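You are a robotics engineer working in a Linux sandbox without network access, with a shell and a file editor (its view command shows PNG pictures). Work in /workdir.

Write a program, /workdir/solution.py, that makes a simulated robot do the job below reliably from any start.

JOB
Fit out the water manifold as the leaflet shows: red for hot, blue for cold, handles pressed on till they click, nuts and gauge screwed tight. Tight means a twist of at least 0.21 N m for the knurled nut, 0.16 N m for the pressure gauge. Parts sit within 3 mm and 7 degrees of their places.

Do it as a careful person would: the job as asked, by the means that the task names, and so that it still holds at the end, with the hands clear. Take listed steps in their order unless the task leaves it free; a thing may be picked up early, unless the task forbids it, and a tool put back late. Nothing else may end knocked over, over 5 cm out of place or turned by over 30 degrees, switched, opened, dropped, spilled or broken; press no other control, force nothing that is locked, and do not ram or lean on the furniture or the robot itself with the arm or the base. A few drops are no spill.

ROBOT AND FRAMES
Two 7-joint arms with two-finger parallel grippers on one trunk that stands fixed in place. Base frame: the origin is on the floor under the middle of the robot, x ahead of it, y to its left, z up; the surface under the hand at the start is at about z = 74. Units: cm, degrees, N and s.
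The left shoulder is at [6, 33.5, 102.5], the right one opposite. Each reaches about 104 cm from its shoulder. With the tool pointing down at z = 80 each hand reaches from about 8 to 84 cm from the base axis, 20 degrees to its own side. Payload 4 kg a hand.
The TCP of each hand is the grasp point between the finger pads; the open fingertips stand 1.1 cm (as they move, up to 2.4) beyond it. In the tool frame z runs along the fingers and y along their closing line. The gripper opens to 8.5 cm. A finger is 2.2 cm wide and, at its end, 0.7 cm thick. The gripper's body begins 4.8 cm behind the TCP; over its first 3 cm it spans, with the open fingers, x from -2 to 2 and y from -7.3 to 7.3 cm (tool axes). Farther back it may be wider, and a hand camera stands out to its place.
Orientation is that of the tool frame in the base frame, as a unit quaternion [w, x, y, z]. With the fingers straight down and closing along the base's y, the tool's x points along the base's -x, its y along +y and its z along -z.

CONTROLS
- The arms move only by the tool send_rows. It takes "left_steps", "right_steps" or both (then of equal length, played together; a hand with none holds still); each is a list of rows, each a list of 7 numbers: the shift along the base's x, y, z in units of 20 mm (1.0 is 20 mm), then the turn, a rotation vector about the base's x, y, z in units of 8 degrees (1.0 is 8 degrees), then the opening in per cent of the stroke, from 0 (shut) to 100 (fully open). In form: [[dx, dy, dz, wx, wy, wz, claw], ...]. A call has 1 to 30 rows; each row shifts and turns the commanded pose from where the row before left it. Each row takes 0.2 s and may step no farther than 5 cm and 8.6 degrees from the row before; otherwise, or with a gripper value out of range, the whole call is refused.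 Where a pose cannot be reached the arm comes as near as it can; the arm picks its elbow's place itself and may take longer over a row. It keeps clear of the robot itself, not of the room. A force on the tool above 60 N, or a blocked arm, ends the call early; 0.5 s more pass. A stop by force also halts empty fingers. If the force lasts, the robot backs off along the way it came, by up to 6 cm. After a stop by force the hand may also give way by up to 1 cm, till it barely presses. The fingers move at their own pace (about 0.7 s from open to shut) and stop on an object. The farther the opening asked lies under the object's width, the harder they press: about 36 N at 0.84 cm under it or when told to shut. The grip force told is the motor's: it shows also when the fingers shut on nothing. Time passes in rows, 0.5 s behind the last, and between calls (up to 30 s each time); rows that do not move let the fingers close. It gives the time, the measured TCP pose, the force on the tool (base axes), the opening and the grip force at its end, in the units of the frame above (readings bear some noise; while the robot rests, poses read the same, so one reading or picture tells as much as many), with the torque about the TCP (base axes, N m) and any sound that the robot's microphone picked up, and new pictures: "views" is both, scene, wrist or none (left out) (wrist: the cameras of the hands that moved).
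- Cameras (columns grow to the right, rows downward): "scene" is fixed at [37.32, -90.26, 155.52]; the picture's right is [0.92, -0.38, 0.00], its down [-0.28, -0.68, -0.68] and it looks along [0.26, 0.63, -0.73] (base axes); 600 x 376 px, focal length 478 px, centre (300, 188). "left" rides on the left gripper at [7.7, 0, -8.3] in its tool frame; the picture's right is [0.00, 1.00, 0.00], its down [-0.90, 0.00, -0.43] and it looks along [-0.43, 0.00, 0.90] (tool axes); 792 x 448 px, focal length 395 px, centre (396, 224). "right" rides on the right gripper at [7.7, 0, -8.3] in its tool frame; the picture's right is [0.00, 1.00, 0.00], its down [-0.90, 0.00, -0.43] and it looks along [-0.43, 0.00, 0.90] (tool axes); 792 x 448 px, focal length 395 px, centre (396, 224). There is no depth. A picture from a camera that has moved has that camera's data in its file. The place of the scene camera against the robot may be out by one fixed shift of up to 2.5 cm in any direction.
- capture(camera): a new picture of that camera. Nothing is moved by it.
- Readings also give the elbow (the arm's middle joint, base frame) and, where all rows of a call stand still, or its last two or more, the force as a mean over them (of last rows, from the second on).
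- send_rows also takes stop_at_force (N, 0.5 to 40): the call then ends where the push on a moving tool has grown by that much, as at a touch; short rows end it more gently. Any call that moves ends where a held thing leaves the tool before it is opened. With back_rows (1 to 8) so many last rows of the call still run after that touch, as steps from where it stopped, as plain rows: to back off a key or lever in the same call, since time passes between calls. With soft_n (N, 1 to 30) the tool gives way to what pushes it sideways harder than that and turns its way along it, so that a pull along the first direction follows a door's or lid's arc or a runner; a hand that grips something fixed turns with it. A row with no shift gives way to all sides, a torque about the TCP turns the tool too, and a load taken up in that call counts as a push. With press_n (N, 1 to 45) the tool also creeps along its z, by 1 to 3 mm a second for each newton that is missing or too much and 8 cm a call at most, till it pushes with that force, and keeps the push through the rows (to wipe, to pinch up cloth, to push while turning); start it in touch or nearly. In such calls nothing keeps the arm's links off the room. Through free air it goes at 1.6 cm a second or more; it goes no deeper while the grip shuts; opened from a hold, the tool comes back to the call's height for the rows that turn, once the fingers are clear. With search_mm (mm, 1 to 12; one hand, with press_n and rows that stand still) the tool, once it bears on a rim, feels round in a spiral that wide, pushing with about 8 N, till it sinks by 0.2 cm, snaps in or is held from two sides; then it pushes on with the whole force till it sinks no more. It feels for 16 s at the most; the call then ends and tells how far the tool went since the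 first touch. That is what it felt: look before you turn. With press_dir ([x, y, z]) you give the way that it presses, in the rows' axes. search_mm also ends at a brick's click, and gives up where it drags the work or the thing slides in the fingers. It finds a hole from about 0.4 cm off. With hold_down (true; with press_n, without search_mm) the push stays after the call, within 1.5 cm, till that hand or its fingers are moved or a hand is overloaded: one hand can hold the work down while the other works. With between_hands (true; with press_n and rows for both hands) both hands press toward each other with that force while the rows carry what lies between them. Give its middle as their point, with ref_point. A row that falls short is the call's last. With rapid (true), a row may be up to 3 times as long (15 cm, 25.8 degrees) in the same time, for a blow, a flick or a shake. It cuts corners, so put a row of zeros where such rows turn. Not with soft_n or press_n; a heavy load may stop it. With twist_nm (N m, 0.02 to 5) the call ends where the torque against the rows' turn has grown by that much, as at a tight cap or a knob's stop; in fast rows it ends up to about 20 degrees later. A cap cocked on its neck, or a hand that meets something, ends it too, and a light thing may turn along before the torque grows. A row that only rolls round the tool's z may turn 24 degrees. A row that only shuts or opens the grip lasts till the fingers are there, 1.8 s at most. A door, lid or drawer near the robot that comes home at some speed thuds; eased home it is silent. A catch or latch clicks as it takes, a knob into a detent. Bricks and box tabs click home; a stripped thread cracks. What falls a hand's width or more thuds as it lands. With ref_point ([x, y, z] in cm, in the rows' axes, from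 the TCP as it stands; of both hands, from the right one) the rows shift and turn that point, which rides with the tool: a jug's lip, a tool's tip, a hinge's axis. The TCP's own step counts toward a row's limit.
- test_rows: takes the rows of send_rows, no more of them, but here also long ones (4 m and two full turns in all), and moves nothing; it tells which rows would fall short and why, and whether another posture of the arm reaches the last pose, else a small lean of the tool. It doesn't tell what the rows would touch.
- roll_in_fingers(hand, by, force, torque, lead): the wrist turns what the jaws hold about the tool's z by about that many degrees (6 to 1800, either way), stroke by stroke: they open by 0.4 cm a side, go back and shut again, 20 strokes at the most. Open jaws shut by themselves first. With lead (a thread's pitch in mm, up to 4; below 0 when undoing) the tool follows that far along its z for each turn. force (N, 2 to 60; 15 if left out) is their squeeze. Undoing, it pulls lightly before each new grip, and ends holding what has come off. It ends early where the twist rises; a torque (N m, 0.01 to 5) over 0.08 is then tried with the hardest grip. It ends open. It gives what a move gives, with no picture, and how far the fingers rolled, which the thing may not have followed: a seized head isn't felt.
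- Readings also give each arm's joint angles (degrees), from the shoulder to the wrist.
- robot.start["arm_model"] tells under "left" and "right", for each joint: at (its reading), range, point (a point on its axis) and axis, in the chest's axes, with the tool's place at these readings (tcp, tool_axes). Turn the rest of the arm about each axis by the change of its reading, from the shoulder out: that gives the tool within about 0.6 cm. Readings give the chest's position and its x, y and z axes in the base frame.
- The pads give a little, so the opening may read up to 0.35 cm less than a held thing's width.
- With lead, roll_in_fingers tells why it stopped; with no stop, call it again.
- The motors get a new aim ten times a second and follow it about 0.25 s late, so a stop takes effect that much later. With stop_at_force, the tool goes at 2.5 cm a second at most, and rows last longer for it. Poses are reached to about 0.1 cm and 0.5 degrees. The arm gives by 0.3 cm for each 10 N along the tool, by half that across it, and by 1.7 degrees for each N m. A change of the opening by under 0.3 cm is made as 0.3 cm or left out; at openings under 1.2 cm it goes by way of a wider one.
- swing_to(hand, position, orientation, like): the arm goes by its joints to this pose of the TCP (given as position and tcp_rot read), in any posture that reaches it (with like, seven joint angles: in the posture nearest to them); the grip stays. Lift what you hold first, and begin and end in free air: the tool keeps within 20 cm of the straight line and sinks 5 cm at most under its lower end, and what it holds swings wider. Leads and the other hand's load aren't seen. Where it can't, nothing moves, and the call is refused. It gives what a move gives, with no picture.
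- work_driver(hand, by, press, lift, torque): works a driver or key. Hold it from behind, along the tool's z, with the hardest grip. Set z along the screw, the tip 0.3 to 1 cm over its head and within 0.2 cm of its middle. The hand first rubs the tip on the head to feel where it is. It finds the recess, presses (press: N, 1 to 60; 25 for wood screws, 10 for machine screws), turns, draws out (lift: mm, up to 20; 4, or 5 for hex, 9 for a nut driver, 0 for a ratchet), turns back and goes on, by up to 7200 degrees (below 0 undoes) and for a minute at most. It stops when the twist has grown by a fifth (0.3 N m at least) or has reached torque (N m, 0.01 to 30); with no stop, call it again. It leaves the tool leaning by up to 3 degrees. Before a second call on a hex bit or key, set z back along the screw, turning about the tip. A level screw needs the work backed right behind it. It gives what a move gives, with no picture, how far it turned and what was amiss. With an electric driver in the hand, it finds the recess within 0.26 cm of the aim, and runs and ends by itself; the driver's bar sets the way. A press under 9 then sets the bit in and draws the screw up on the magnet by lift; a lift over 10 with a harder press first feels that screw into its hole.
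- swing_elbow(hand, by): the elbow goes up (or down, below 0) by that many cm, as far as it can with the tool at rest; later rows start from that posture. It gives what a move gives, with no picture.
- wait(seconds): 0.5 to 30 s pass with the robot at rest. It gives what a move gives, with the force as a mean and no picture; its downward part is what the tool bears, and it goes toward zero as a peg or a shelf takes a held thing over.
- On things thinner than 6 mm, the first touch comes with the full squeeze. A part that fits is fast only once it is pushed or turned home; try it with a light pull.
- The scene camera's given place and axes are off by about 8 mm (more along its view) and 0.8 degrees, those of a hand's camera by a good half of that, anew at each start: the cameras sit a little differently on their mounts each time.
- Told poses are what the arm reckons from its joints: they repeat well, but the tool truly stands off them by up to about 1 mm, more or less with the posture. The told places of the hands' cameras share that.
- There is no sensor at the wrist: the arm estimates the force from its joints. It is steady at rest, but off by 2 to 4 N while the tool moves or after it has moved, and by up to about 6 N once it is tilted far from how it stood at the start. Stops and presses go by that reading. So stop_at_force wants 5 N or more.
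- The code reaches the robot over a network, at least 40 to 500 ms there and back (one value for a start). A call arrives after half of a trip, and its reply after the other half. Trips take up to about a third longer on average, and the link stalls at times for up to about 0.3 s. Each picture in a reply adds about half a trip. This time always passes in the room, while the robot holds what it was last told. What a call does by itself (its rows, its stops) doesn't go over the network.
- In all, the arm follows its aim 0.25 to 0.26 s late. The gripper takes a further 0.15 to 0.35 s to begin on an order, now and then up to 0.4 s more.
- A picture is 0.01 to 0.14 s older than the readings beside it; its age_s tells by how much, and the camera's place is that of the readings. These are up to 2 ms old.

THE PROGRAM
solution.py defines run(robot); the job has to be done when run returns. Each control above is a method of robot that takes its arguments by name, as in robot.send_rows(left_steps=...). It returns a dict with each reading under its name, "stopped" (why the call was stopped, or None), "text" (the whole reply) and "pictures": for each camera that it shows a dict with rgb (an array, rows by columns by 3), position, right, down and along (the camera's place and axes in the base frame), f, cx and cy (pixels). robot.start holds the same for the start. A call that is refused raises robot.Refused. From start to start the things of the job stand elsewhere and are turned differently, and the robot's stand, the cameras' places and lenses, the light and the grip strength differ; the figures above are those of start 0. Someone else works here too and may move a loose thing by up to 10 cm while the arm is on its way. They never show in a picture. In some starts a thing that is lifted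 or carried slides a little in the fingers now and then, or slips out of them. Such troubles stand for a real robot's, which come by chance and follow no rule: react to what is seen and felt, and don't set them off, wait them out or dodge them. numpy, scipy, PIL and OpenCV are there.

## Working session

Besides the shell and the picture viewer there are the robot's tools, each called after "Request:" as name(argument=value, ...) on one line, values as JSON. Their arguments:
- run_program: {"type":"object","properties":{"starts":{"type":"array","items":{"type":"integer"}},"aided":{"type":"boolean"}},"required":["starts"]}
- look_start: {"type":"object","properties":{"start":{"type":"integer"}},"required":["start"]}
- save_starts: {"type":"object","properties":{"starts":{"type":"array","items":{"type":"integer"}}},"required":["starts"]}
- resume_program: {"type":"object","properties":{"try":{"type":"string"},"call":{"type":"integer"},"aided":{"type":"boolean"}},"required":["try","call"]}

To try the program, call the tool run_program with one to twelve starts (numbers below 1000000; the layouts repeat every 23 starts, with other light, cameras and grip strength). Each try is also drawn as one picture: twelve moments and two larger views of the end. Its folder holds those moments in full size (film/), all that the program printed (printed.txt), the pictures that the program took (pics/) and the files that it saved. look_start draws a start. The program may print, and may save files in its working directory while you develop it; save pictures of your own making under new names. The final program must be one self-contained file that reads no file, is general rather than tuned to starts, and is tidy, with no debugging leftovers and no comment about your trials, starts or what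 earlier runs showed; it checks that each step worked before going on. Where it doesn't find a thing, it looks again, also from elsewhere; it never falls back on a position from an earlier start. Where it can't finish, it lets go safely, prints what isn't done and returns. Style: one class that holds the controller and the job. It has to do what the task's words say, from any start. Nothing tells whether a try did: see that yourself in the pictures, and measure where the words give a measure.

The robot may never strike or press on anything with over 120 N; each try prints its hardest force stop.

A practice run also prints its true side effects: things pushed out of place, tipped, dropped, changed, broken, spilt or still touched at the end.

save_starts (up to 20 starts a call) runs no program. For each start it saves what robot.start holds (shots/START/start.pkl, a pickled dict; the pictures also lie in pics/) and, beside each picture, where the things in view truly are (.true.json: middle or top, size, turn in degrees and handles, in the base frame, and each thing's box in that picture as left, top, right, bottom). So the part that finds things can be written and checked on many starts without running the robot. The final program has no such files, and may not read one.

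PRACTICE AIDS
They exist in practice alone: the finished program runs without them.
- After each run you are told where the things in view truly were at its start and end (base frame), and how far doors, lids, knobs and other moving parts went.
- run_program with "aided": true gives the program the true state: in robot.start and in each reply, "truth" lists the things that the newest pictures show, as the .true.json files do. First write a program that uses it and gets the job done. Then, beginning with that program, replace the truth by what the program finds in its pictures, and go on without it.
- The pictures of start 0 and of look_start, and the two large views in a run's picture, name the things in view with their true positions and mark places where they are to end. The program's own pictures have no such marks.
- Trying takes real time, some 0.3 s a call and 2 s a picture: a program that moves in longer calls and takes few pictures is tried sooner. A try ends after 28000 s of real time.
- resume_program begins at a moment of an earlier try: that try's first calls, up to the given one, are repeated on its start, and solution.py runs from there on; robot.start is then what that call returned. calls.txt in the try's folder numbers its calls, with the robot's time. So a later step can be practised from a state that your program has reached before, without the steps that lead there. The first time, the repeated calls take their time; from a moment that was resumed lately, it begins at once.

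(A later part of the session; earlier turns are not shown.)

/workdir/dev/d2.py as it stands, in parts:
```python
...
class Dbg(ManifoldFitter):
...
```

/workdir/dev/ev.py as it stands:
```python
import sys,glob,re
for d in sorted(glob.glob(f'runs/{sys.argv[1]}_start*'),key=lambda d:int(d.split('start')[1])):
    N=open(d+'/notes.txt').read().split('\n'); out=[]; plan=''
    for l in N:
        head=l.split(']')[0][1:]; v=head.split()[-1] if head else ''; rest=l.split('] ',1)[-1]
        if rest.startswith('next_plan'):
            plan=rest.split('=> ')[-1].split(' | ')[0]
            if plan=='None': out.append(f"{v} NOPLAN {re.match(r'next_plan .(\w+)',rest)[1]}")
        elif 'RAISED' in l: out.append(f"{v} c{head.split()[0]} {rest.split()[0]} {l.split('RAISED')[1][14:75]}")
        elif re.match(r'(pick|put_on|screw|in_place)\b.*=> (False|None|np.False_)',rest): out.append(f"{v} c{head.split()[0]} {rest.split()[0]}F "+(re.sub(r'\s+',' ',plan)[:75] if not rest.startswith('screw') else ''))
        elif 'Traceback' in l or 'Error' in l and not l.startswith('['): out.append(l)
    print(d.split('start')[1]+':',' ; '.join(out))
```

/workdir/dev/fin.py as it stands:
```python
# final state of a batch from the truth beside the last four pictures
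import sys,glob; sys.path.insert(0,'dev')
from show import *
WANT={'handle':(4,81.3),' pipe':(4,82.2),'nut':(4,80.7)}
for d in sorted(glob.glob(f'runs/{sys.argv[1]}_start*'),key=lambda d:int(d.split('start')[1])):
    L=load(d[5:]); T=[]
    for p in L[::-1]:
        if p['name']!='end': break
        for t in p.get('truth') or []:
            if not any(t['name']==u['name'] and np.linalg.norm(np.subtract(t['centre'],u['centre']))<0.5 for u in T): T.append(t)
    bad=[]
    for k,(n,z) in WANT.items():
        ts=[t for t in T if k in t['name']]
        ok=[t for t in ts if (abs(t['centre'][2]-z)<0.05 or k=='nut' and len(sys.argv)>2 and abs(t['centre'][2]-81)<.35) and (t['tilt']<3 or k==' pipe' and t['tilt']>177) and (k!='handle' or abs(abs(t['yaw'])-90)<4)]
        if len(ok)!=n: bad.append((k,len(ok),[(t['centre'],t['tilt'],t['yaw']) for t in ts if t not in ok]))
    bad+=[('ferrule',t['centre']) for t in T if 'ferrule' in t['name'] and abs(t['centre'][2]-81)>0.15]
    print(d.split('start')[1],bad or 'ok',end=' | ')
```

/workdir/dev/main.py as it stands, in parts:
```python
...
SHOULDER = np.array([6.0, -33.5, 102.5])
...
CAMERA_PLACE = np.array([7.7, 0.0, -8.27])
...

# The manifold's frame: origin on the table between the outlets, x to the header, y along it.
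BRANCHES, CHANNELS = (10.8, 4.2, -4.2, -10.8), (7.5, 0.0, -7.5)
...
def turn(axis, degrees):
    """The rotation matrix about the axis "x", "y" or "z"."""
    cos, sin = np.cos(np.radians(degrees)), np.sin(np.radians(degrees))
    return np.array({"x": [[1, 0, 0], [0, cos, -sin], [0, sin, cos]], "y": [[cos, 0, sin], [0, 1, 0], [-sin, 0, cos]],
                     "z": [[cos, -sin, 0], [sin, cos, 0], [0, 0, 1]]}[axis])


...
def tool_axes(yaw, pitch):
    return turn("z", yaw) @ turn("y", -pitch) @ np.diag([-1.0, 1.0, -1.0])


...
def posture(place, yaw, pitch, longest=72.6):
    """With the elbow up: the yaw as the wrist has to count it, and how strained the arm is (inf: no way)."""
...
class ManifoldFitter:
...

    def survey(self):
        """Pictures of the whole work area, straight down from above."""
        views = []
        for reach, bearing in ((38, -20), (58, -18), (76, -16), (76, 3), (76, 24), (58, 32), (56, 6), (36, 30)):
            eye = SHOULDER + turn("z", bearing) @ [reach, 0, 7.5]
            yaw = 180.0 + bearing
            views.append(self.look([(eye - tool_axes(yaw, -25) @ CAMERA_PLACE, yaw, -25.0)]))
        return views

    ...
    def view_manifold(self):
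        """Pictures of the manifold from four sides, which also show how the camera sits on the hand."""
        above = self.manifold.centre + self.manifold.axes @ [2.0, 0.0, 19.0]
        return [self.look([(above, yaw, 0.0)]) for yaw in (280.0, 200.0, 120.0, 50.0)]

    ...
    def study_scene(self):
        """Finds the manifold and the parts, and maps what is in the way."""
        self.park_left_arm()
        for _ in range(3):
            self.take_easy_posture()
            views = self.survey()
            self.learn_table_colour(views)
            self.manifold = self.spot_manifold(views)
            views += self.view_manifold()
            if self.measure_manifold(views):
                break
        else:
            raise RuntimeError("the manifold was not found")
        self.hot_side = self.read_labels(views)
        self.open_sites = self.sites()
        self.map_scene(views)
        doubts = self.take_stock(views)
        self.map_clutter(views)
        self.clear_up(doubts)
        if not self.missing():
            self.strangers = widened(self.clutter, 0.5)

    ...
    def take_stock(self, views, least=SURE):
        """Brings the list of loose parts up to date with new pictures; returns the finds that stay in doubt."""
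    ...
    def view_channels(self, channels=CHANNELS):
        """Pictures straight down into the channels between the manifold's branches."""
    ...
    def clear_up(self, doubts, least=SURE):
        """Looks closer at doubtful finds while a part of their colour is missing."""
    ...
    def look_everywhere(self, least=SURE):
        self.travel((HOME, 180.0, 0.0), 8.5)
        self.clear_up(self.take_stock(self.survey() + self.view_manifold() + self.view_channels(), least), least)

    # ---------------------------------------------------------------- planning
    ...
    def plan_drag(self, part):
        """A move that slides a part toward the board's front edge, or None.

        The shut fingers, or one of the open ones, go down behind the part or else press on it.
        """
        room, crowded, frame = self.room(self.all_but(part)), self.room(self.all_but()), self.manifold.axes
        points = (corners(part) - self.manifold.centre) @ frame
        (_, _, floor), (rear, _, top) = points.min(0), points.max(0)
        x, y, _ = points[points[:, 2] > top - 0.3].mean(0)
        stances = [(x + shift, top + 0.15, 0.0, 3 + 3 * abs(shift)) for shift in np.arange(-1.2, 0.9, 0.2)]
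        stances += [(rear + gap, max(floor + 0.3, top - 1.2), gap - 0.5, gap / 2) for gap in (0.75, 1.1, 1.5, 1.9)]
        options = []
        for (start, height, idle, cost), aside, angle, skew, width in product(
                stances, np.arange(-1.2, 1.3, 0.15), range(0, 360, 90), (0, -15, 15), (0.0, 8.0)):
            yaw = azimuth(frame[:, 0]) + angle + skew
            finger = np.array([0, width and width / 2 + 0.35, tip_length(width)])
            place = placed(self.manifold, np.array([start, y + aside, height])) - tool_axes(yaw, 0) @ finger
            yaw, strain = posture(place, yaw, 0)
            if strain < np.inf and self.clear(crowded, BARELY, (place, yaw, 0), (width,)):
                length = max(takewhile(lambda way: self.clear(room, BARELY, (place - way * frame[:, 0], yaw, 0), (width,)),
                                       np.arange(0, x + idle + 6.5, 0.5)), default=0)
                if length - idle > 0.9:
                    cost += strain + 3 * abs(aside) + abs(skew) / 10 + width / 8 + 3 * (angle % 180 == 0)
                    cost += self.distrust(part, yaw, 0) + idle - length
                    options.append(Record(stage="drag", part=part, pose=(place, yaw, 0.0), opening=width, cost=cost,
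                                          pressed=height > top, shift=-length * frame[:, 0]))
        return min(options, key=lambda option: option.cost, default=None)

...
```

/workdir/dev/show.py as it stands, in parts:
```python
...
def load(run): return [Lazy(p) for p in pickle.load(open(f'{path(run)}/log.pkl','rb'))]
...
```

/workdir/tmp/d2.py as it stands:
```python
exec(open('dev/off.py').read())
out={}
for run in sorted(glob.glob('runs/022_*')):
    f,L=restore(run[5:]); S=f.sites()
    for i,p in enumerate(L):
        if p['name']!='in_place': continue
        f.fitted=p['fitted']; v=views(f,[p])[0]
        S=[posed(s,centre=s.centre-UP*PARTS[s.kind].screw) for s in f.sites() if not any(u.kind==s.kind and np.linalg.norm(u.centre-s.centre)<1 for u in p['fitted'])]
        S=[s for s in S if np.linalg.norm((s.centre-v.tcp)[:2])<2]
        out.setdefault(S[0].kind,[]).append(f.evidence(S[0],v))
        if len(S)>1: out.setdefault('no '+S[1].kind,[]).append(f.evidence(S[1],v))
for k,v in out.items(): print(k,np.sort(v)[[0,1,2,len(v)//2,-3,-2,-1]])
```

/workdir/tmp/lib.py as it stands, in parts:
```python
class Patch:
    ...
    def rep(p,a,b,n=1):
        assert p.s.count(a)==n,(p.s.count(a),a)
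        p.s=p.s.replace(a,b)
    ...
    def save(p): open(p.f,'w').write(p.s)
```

```bash
cd /workdir && cat tmp/lib.py && cat dev/off.py && python - <<'E'
exec(open('dev/main.py').read())
np.set_printoptions(suppress=True,precision=1)
for reach,bearing in ((38,-20),(36,30),(24,0),(28,0),(30,35),(26,40),(40,55),(50,55),(45,62),(30,-40)):
    eye = SHOULDER + turn("z", bearing) @ [reach, 0, 7.5]
    for dy in (0,-60,60):
        yaw=180.0+bearing+dy
        p=eye - tool_axes(yaw, -25) @ CAMERA_PLACE
        print(reach,bearing,dy,eye,p,np.array(posture(p,yaw,-25)))
E
```

```text
class Patch:
    def __init__(p,f='dev/main.py'): p.f=f; p.s=open(f).read()
    def rep(p,a,b,n=1):
        assert p.s.count(a)==n,(p.s.count(a),a)
        p.s=p.s.replace(a,b)
    def cut(p,a,b,new=''): p.rep(p.s[p.s.index(a):p.s.index(b,p.s.index(a))],new)
    def save(p): open(p.f,'w').write(p.s)
import sys; sys.path.insert(0,'dev')
from show import *
import main; from main import *
import time,glob
np.set_printoptions(suppress=True,precision=2,linewidth=170)
PAL=np.array([[0,0,0],[60,140,60],[0,0,255],[255,60,0],[0,170,230],[170,170,170],[255,255,255],[70,70,70]],np.uint8)
def fitter(): return ManifoldFitter(Record(start={},Refused=KeyError))
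def views(f,L): return [f.make_view(p,p['tcp'],p['w']) for p in L]
def draw(f,v,p,things,boxes=False,crop=None,scale=1):
    im=cv2.resize(p['rgb'][:,:,::-1].copy(),None,fx=scale,fy=scale,interpolation=cv2.INTER_CUBIC)
    for t in things:
        for q in f.outline(v,t)[1]: 
            x,y=((q+0.5)*scale-0.5).round().astype(int)
            if 0<=x<im.shape[1] and 0<=y<im.shape[0]: cv2.circle(im,(int(x),int(y)),0 if scale<3 else 1,(255,255,0),-1)
    if boxes:
        for b in boxes:
            h=cv2.convexHull(((f.project(v,b)+.5)*scale-.5).astype(np.int32)); cv2.polylines(im,[h],True,(255,0,255),1)
    if crop is not None:
        c=f.project(v,crop[0]); r=crop[1]*v.focal/np.linalg.norm(crop[0]-f.camera(v)[0])
        im=cv2.getRectSubPix(im,(int(2*r*scale),)*2,tuple(((c+.5)*scale-.5).tolist())); im=cv2.resize(im,(crop[2],)*2,interpolation=cv2.INTER_AREA if im.shape[0]>crop[2] else cv2.INTER_LINEAR)
    return im
def setup(r,sl=slice(0,8),cl=slice(8,12)):
    L=load(r); f=fitter(); V=views(f,L); f.learn_table_colour(V[sl]); f.manifold=f.spot_manifold(V[sl]); c0=f.manifold.centre.copy()
    sup=f.measure_manifold(V[sl]+V[cl])
    print(r,c0[:2],f.manifold.centre[:2],round(azimuth(f.manifold.axes[:,0]),2),round(sup,2),f.mount.place-CAMERA_PLACE,Rotation.from_matrix(CAMERA_AXES.T@f.mount.axes).as_rotvec(degrees=True))
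    return f,L,views(f,L)

def truth(L):
    T=[]
    for p in L:
        for t in p.get('truth') or []:
            if not any(t['name']==u['name'] and np.linalg.norm(np.subtract(t['centre'],u['centre']))<0.5 for u in T): T.append(t)
    return T
def compare(parts,T,verbose=False):
    out=[];used=set()
    for p in parts:
        c=[(np.linalg.norm(p.centre-t['centre']),i) for i,t in enumerate(T) if p.kind in t['name'] and (p.colour not in('red','blue') or p.colour in t['name'])]
        d,i=min(c,default=(99,0))
        if d<1.5: used.add(i)
        if verbose or d>0.2 or p.score<0.62: print('   ',p.kind,p.colour,p.centre,round(lean(p)),'score',round(p.score,2),p.level,'err',(p.centre-T[i]['centre']) if d<1.5 else 'NONE')
        if d<1.5: out.append((p.kind,*(p.centre-T[i]['centre']),p.score))
    for i,t in enumerate(T):
        if i not in used and any(k in t['name'] for k in('handle','nut','gauge','ferrule',' pipe')): print('    MISSED',t)
    return out
def hmap(H,f=None):
    im=cv2.applyColorMap((np.clip((H-74)/10,0,1)**0.6*255).astype(np.uint8),cv2.COLORMAP_JET)
    if f is not None: im[~f.table&(H<74.1)]=0
    return im[::-1,::-1].copy()
def restore(run):
    f=fitter(); vars(f).update(pickle.load(open(f'{path(run)}/state.pkl','rb'))); return f,load(run)
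def nearest(T,part):
    c=[(np.linalg.norm(part.centre-t['centre']),i) for i,t in enumerate(T or []) if part.kind in t['name']]
    d,i=min(c,default=(99,0)); return T[i] if d<2.5 else None
def held_at(v,p): h=p['held']; return posed(h,centre=v.tcp+v.tool@h.centre,axes=v.tool@h.axes)
HOME0={'right_position':[50,-30,100],'right_tcp_rot':[0,1,0,0],'right_joint angles':[0]*7,'right_grip_width':8.5}
def at(run,i):
    f,L=restore(run); f.reading=dict(HOME0); f.loose=L[i]['loose']; f.fitted=L[i]['fitted']; f.held=None
    f.open_sites=[s for s in f.sites() if not any(s.kind==q.kind and np.linalg.norm(s.centre-q.centre)<1 for q in f.fitted)]
    return f,L
38 -20 0 [ 41.7 -46.5 110. ] [ 38.4 -45.3  99.3] [160.   0.]
38 -20 -60 [ 41.7 -46.5 110. ] [ 41.1 -43.1  99.3] [100.    0.5]
38 -20 60 [ 41.7 -46.5 110. ] [ 39.  -48.7  99.3] [220.    0.5]
36 30 0 [ 37.2 -15.5 110. ] [ 34.2 -17.2  99.3] [210.   0.]
36 30 -60 [ 37.2 -15.5 110. ] [ 34.2 -13.8  99.3] [150.    0.5]
36 30 60 [ 37.2 -15.5 110. ] [ 37.2 -19.   99.3] [270.    0.5]
24 0 0 [ 30.  -33.5 110. ] [ 26.5 -33.5  99.3] [180.  inf]
24 0 -60 [ 30.  -33.5 110. ] [ 28.3 -30.5  99.3] [120.    0.9]
24 0 60 [ 30.  -33.5 110. ] [ 28.3 -36.5  99.3] [240.    0.9]
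28 0 0 [ 34.  -33.5 110. ] [ 30.5 -33.5  99.3] [180.   0.]
28 0 -60 [ 34.  -33.5 110. ] [ 32.3 -30.5  99.3] [120.    0.7]
28 0 60 [ 34.  -33.5 110. ] [ 32.3 -36.5  99.3] [240.    0.7]
30 35 0 [ 30.6 -16.3 110. ] [ 27.7 -18.3  99.3] [215.   0.]
30 35 -60 [ 30.6 -16.3 110. ] [ 27.4 -14.8  99.3] [155.    0.7]
30 35 60 [ 30.6 -16.3 110. ] [ 30.9 -19.8  99.3] [275.    0.7]
26 40 0 [ 25.9 -16.8 110. ] [ 23.2 -19.   99.3] [220.  inf]
26 40 -60 [ 25.9 -16.8 110. ] [ 22.6 -15.6  99.3] [160.    0.8]
26 40 60 [ 25.9 -16.8 110. ] [ 26.5 -20.2  99.3] [280.    0.8]
40 55 0 [ 28.9  -0.7 110. ] [26.9 -3.6 99.3] [235.   0.]
40 55 -60 [ 28.9  -0.7 110. ] [25.5 -0.4 99.3] [175.    0.5]
40 55 60 [ 28.9  -0.7 110. ] [30.4 -3.9 99.3] [295.    0.5]
50 55 0 [ 34.7   7.5 110. ] [32.7  4.6 99.3] [235.   0.]
50 55 -60 [ 34.7   7.5 110. ] [31.2  7.8 99.3] [175.    0.3]
50 55 60 [ 34.7   7.5 110. ] [36.2  4.3 99.3] [295.    0.3]
45 62 0 [ 27.1   6.2 110. ] [25.5  3.2 99.3] [242.   0.]
45 62 -60 [ 27.1   6.2 110. ] [23.6  6.1 99.3] [182.  inf]
45 62 60 [ 27.1   6.2 110. ] [29.   3.3 99.3] [302.    0.4]
30 -40 0 [ 29.  -52.8 110. ] [ 26.3 -50.5  99.3] [140.   0.]
30 -40 -60 [ 29.  -52.8 110. ] [ 29.6 -49.4  99.3] [80.   0.7]
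30 -40 60 [ 29.  -52.8 110. ] [ 25.7 -54.   99.3] [200.    0.7]
```

```bash
cd /workdir && ls runs | tail -20
```

```text
026_start315
026_start316
026_start318
026_start319
026_start320
026_start321
027_start330
027_start331
028_start330
028_start332
028_start333
028_start334
029_start335
029_start336
029_start337
029_start338
030_start339
030_start340
030_start341
030_start342
```

```bash
cd /workdir && cp dev/main.py dev/main_030.py && python - <<'E'
exec(open('tmp/lib.py').read())
p=Patch()
p.rep('''    def survey(self):
        """Pictures of the whole work area, straight down from above."""
        views = []
        for reach, bearing in ((38, -20), (58, -18), (76, -16), (76, 3), (76, 24), (58, 32), (56, 6), (36, 30)):
''','''    def survey(self, stations):
        """Pictures of the work area, straight down from above."""
        views = []
        for reach, bearing in stations:
''')
p.rep('''            views = self.survey()
''','''            views = self.survey(WORK_AREA)
''')
p.rep('''        self.clear_up(self.take_stock(self.survey() + self.view_manifold() + self.view_channels(), least), least)
''','''        views = self.survey(WORK_AREA + FRONT_EDGE) + self.view_manifold() + self.view_channels()
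        self.clear_up(self.take_stock(views, least), least)
''')
p.rep('''# The manifold's frame: origin''','''# Where the camera goes to look over the table: reach and bearing from the shoulder.
WORK_AREA = ((38, -20), (58, -18), (76, -16), (76, 3), (76, 24), (58, 32), (56, 6), (36, 30))
FRONT_EDGE = ((42, 55), (31, 35), (30, 0))

# The manifold's frame: origin''')
p.rep('''        x, y, _ = points[points[:, 2] > top - 0.3].mean(0)
''','''        x, y, _ = points[points[:, 2] > top - 0.3].mean(0)
        wanted = x + (2.6 if x > -0.5 else 6.5)
''')
p.rep("np.arange(0, x + idle + 6.5, 0.5)","np.arange(0, wanted + idle, 0.5)")
p.save()
E
cat > dev/d5.py <<'E'

_study=Dbg.study_scene
def study(s):
    _study(s); s.look_everywhere()
Dbg.study_scene=study
E
cat dev/main.py dev/d2.py dev/d5.py > solution.py; awk 'length>125{print FILENAME": "FNR": "length}' dev/main.py
```

```text
dev/main.py: 702: 128
dev/main.py: 779: 126
dev/main.py: 866: 127
dev/main.py: 1083: 126
dev/main.py: 1109: 126
dev/main.py: 1200: 130
dev/main.py: 1205: 126
dev/main.py: 1253: 127
dev/main.py: 1501: 128
dev/main.py: 1540: 127
```

Request:
run_program(starts=[343,344], aided=true)

```text
start 343: the program ran to its end; ended at 1494 s after 638 calls; force stops 0; side effects: none; picture: runs/031_start343/film.png
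truly, at the start (base frame, cm): red pipe middle [50.5, 13.7, 78.1], turned -90.0 degrees; ferrule middle [46.1, -21.9, 74.5], turned 102.0 degrees; red pipe middle [60.5, 13.7, 78.1], turned -90.0 degrees; ferrule middle [59.5, -34.7, 74.5], turned -147.0 degrees; blue pipe middle [65.5, 13.7, 78.1], turned -90.0 degrees; ferrule middle [50.5, -39.0, 74.5], turned 5.0 degrees; blue pipe middle [55.5, 13.7, 78.1], turned -90.0 degrees; ferrule middle [75.8, -26.6, 74.5], turned -110.0 degrees; knurled nut middle [46.7, -3.1, 75.2], turned 33.0 degrees; red valve handle middle [30.3, -25.5, 74.8], turned 122.0 degrees; knurled nut middle [46.7, 4.0, 75.2], turned -179.0 degrees; red valve handle middle [66.2, -39.2, 74.8], turned -39.0 degrees; knurled nut middle [75.3, -2.3, 75.2], turned -149.0 degrees; blue valve handle middle [39.5, -32.7, 74.8], turned 93.0 degrees; knurled nut middle [74.6, -11.1, 75.2], turned 58.0 degrees; blue valve handle middle [56.6, -40.8, 74.8], turned -78.0 degrees
truly, at the end (base frame, cm): red pipe middle [57.5, -2.7, 82.2], turned -150.0 degrees; ferrule middle [57.5, -17.7, 81.0], turned 87.0 degrees; red pipe middle [57.5, -9.3, 82.2], turned -105.0 degrees; ferrule middle [57.5, -2.7, 81.0], turned -147.0 degrees; blue pipe middle [57.5, -24.3, 82.2], turned -119.0 degrees; blue pipe middle [57.5, -17.7, 82.2], turned -90.0 degrees; ferrule middle [57.6, -24.3, 81.0], turned -155.0 degrees; knurled nut middle [57.5, -9.3, 80.7], turned 90.0 degrees; red valve handle middle [63.3, -2.7, 81.3], turned -90.0 degrees; knurled nut middle [57.5, -2.7, 80.7], turned -151.0 degrees; red valve handle middle [63.3, -9.3, 81.3], turned -90.0 degrees; knurled nut middle [57.5, -24.3, 80.7], turned -136.0 degrees; blue valve handle middle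 [63.3, -24.3, 81.3], turned -90.0 degrees; knurled nut middle [57.5, -17.7, 80.7], turned 12.0 degrees; blue valve handle middle [63.3, -17.7, 81.3], turned -90.0 degrees; pressure gauge middle [68.0, -13.5, 81.7], turned 8.0 degrees

start 344: the program ran to its end; ended at 1546 s after 648 calls; force stops 0; side effects: none; picture: runs/031_start344/film.png
truly, at the start (base frame, cm): red pipe middle [50.5, 8.7, 78.1], turned -90.0 degrees; ferrule middle [75.6, -16.0, 74.5], turned -74.0 degrees; red pipe middle [60.5, 8.7, 78.1], turned -90.0 degrees; ferrule middle [76.5, -22.7, 74.5], turned -38.0 degrees; blue pipe middle [65.5, 8.7, 78.1], turned -90.0 degrees; ferrule middle [51.9, -41.0, 74.5], turned 107.0 degrees; blue pipe middle [55.5, 8.7, 78.1], turned -90.0 degrees; ferrule middle [45.4, -23.8, 74.5], turned -170.0 degrees; knurled nut middle [42.5, -9.7, 75.2], turned 144.0 degrees; red valve handle middle [88.2, -43.7, 74.8], turned 101.0 degrees; knurled nut middle [78.7, 13.2, 75.2], turned 78.0 degrees; red valve handle middle [61.8, -43.7, 74.8], turned -104.0 degrees; knurled nut middle [33.1, -3.4, 75.2], turned -68.0 degrees; blue valve handle middle [47.0, -32.5, 74.8], turned -164.0 degrees; knurled nut middle [39.5, -18.7, 75.2], turned -89.0 degrees; blue valve handle middle [57.9, -49.8, 74.8], turned 22.0 degrees
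truly, at the end (base frame, cm): red pipe middle [57.5, -7.7, 82.2], turned -135.0 degrees; red pipe middle [57.5, -14.3, 82.2], turned -90.0 degrees; blue pipe middle [57.5, -29.3, 82.2], turned -120.0 degrees; blue pipe middle [57.5, -22.7, 82.2], turned -90.0 degrees; knurled nut middle [57.5, -7.7, 80.7], turned 176.0 degrees; red valve handle middle [63.3, -14.3, 81.3], turned -90.0 degrees; knurled nut middle [57.5, -29.3, 80.7], turned 93.0 degrees; knurled nut middle [57.5, -14.3, 80.7], turned -89.0 degrees; blue valve handle middle [63.3, -29.3, 81.3], turned -90.0 degrees; knurled nut middle [57.5, -22.7, 80.7], turned -91.0 degrees; blue valve handle middle [63.3, -22.7, 81.3], turned -90.0 degrees; pressure gauge middle [68.0, -18.5, 81.7], turned -4.0 degrees; leg socket middle [50.5, 70.8, 75.8], turned -90.0 degrees; locking pin middle [49.5, 33.4, 76.7], turned -90.0 degrees; locking pin middle [49.5, 28.8, 76.7], turned -90.0 degrees; leg socket middle [50.5, 79.6, 75.8], turned -90.0 degrees
```

```bash
cd /workdir; python dev/ev.py 031; python dev/fin.py 031; head -8 runs/031_start343/notes.txt | cut -c1-200; cat runs/031_start343/printed.txt
```

```text
343: 
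344: 
343 ok | 344 [('handle', 3, [([63.3, -7.7, 81.3], 0, -94.0)])] | [18 t71 v15] look_around ([73.46 20.04 74.5 ],0.66) => (nut[73.7  26.73 75.58] l90 s0.49,ferrule[49.77 23.76 75.09] l90 s0.49,nut[80.77 -2.13 75.58] l90 s0.47,nut[72.73 34.54 75.58] l90 s0.32) | tcp [
[18 t71 v15] clear_up  => None | tcp [66.21  9.28 93.6 ] w 8.53
[18 t71 v15] study_scene () => None | tcp [66.21  9.28 93.6 ] w 8.53
[41 t128 v36] clear_up  => None | tcp [ 61.99 -20.98  91.25] w 8.53
[41 t128 v36] look_everywhere () => None | tcp [ 61.99 -20.98  91.25] w 8.53
[41 t128 v36] plan_rescue () => None | tcp [ 61.99 -20.98  91.25] w 8.53
[41 t128 v36] next_plan (handle[63.28 -2.69 81.3 ] l0) => <stand handle[ 30.24 -25.47  74.79] l103 s0.91 hold[302.  45.] sk0 -> [ 45.2 -14.4  76.3][300. -58.]> | tcp [ 61.99 -20.98  91.25] w 8.53
[48 t149 v37] pick  => True | tcp [ 29.46 -24.22  76.47] w 4.4
```

View /workdir/runs/031_start344/film.png

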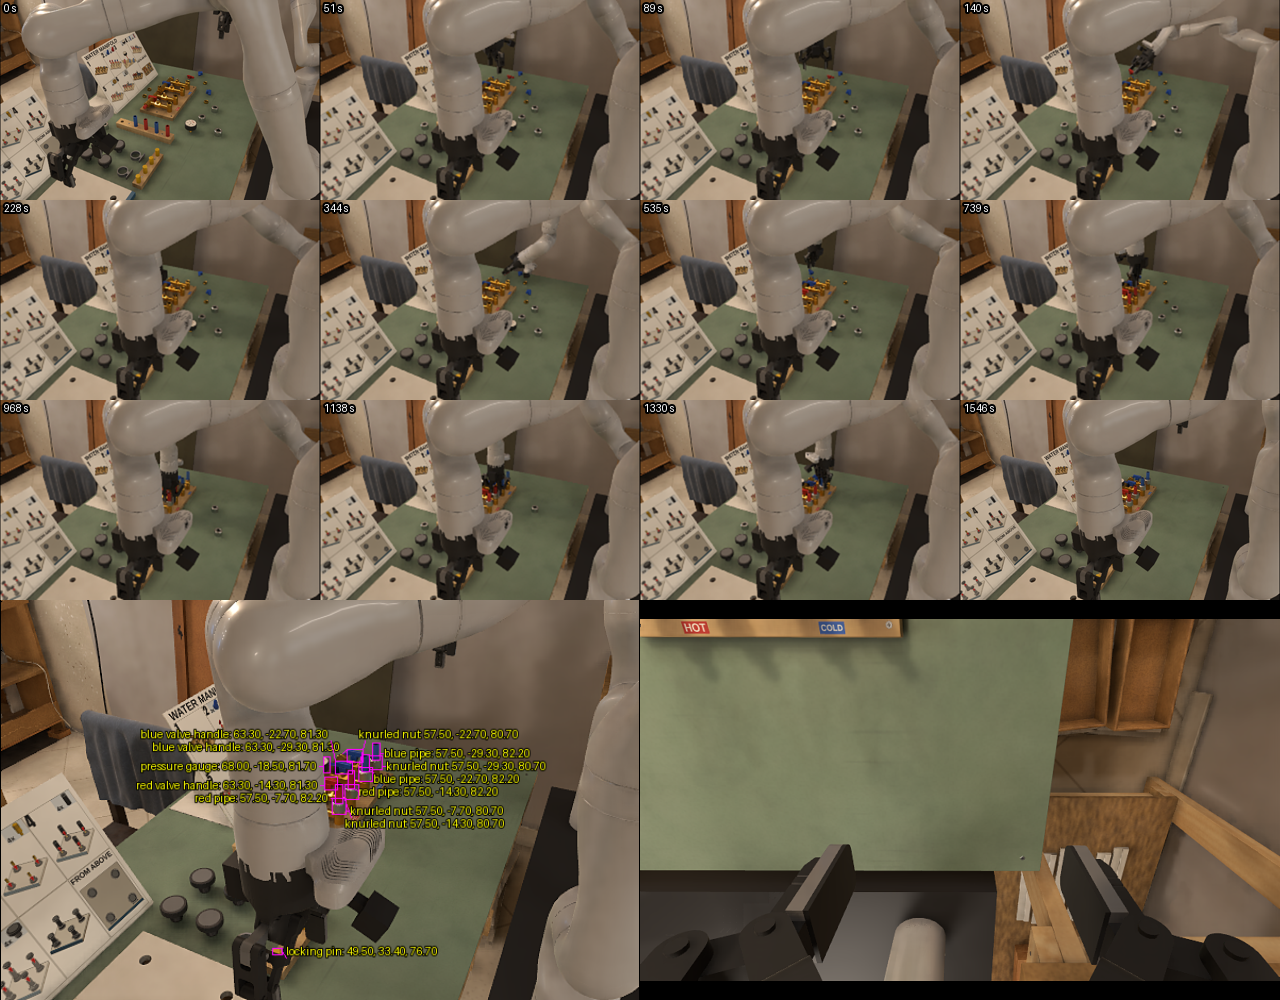

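```bash
cd /workdir && cat dev/fin.py; python - <<'E'
import pickle,numpy as np
C=pickle.load(open('runs/031_start344/calls.pkl','rb'))
last=None
for i,c in enumerate(C):
    for t in c.get('truth') or []:
        if 'handle' in t['name'] and np.linalg.norm(np.subtract(t['centre'],[63.3,-7.7,81.3]))<1:
            k=(tuple(t['centre']),t.get('turn'),t.get('yaw'))
            s=str({a:b for a,b in t.items() if a not in('box','name','size')})
            if s!=last: print(i,c['tag'],s)
            last=s
E
```

```text
# final state of a batch from the truth beside the last four pictures
import sys,glob; sys.path.insert(0,'dev')
from show import *
WANT={'handle':(4,81.3),' pipe':(4,82.2),'nut':(4,80.7)}
for d in sorted(glob.glob(f'runs/{sys.argv[1]}_start*'),key=lambda d:int(d.split('start')[1])):
    L=load(d[5:]); T=[]
    for p in L[::-1]:
        if p['name']!='end': break
        for t in p.get('truth') or []:
            if not any(t['name']==u['name'] and np.linalg.norm(np.subtract(t['centre'],u['centre']))<0.5 for u in T): T.append(t)
    bad=[]
    for k,(n,z) in WANT.items():
        ts=[t for t in T if k in t['name']]
        ok=[t for t in ts if (abs(t['centre'][2]-z)<0.05 or k=='nut' and len(sys.argv)>2 and abs(t['centre'][2]-81)<.35) and (t['tilt']<3 or k==' pipe' and t['tilt']>177) and (k!='handle' or abs(abs(t['yaw'])-90)<4)]
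        if len(ok)!=n: bad.append((k,len(ok),[(t['centre'],t['tilt'],t['yaw']) for t in ts if t not in ok]))
    bad+=[('ferrule',t['centre']) for t in T if 'ferrule' in t['name'] and abs(t['centre'][2]-81)>0.15]
    print(d.split('start')[1],bad or 'ok',end=' | ')
67 put_on {'centre': [63.3, -7.7, 81.9], 'yaw': -90.0, 'tilt': 1, 'foot_top_z': [80.6, 83.2]}
68 press {'centre': [63.2, -7.8, 81.4], 'yaw': -90.0, 'tilt': 2, 'foot_top_z': [80.1, 82.7]}
70 press {'centre': [63.3, -7.8, 81.4], 'yaw': -90.0, 'tilt': 0, 'foot_top_z': [80.1, 82.6]}
72 press {'centre': [63.3, -7.6, 81.4], 'yaw': -89.0, 'tilt': 5, 'foot_top_z': [80.0, 82.8]}
74 put_on {'centre': [63.2, -7.6, 82.0], 'yaw': -89.0, 'tilt': 2, 'foot_top_z': [80.7, 83.4]}
78 put_on {'centre': [63.3, -7.7, 81.4], 'yaw': -90.0, 'tilt': 0, 'foot_top_z': [80.1, 82.7]}
79 press {'centre': [63.2, -7.8, 81.4], 'yaw': -90.0, 'tilt': 3, 'foot_top_z': [80.0, 82.7]}
81 press {'centre': [63.3, -7.7, 81.4], 'yaw': -92.0, 'tilt': 1, 'foot_top_z': [80.1, 82.6]}
83 press {'centre': [63.3, -7.7, 81.3], 'yaw': -94.0, 'tilt': 1, 'foot_top_z': [80.0, 82.5]}
85 install {'centre': [63.3, -7.7, 81.3], 'yaw': -94.0, 'tilt': 0, 'foot_top_z': [80.0, 82.5]}
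```

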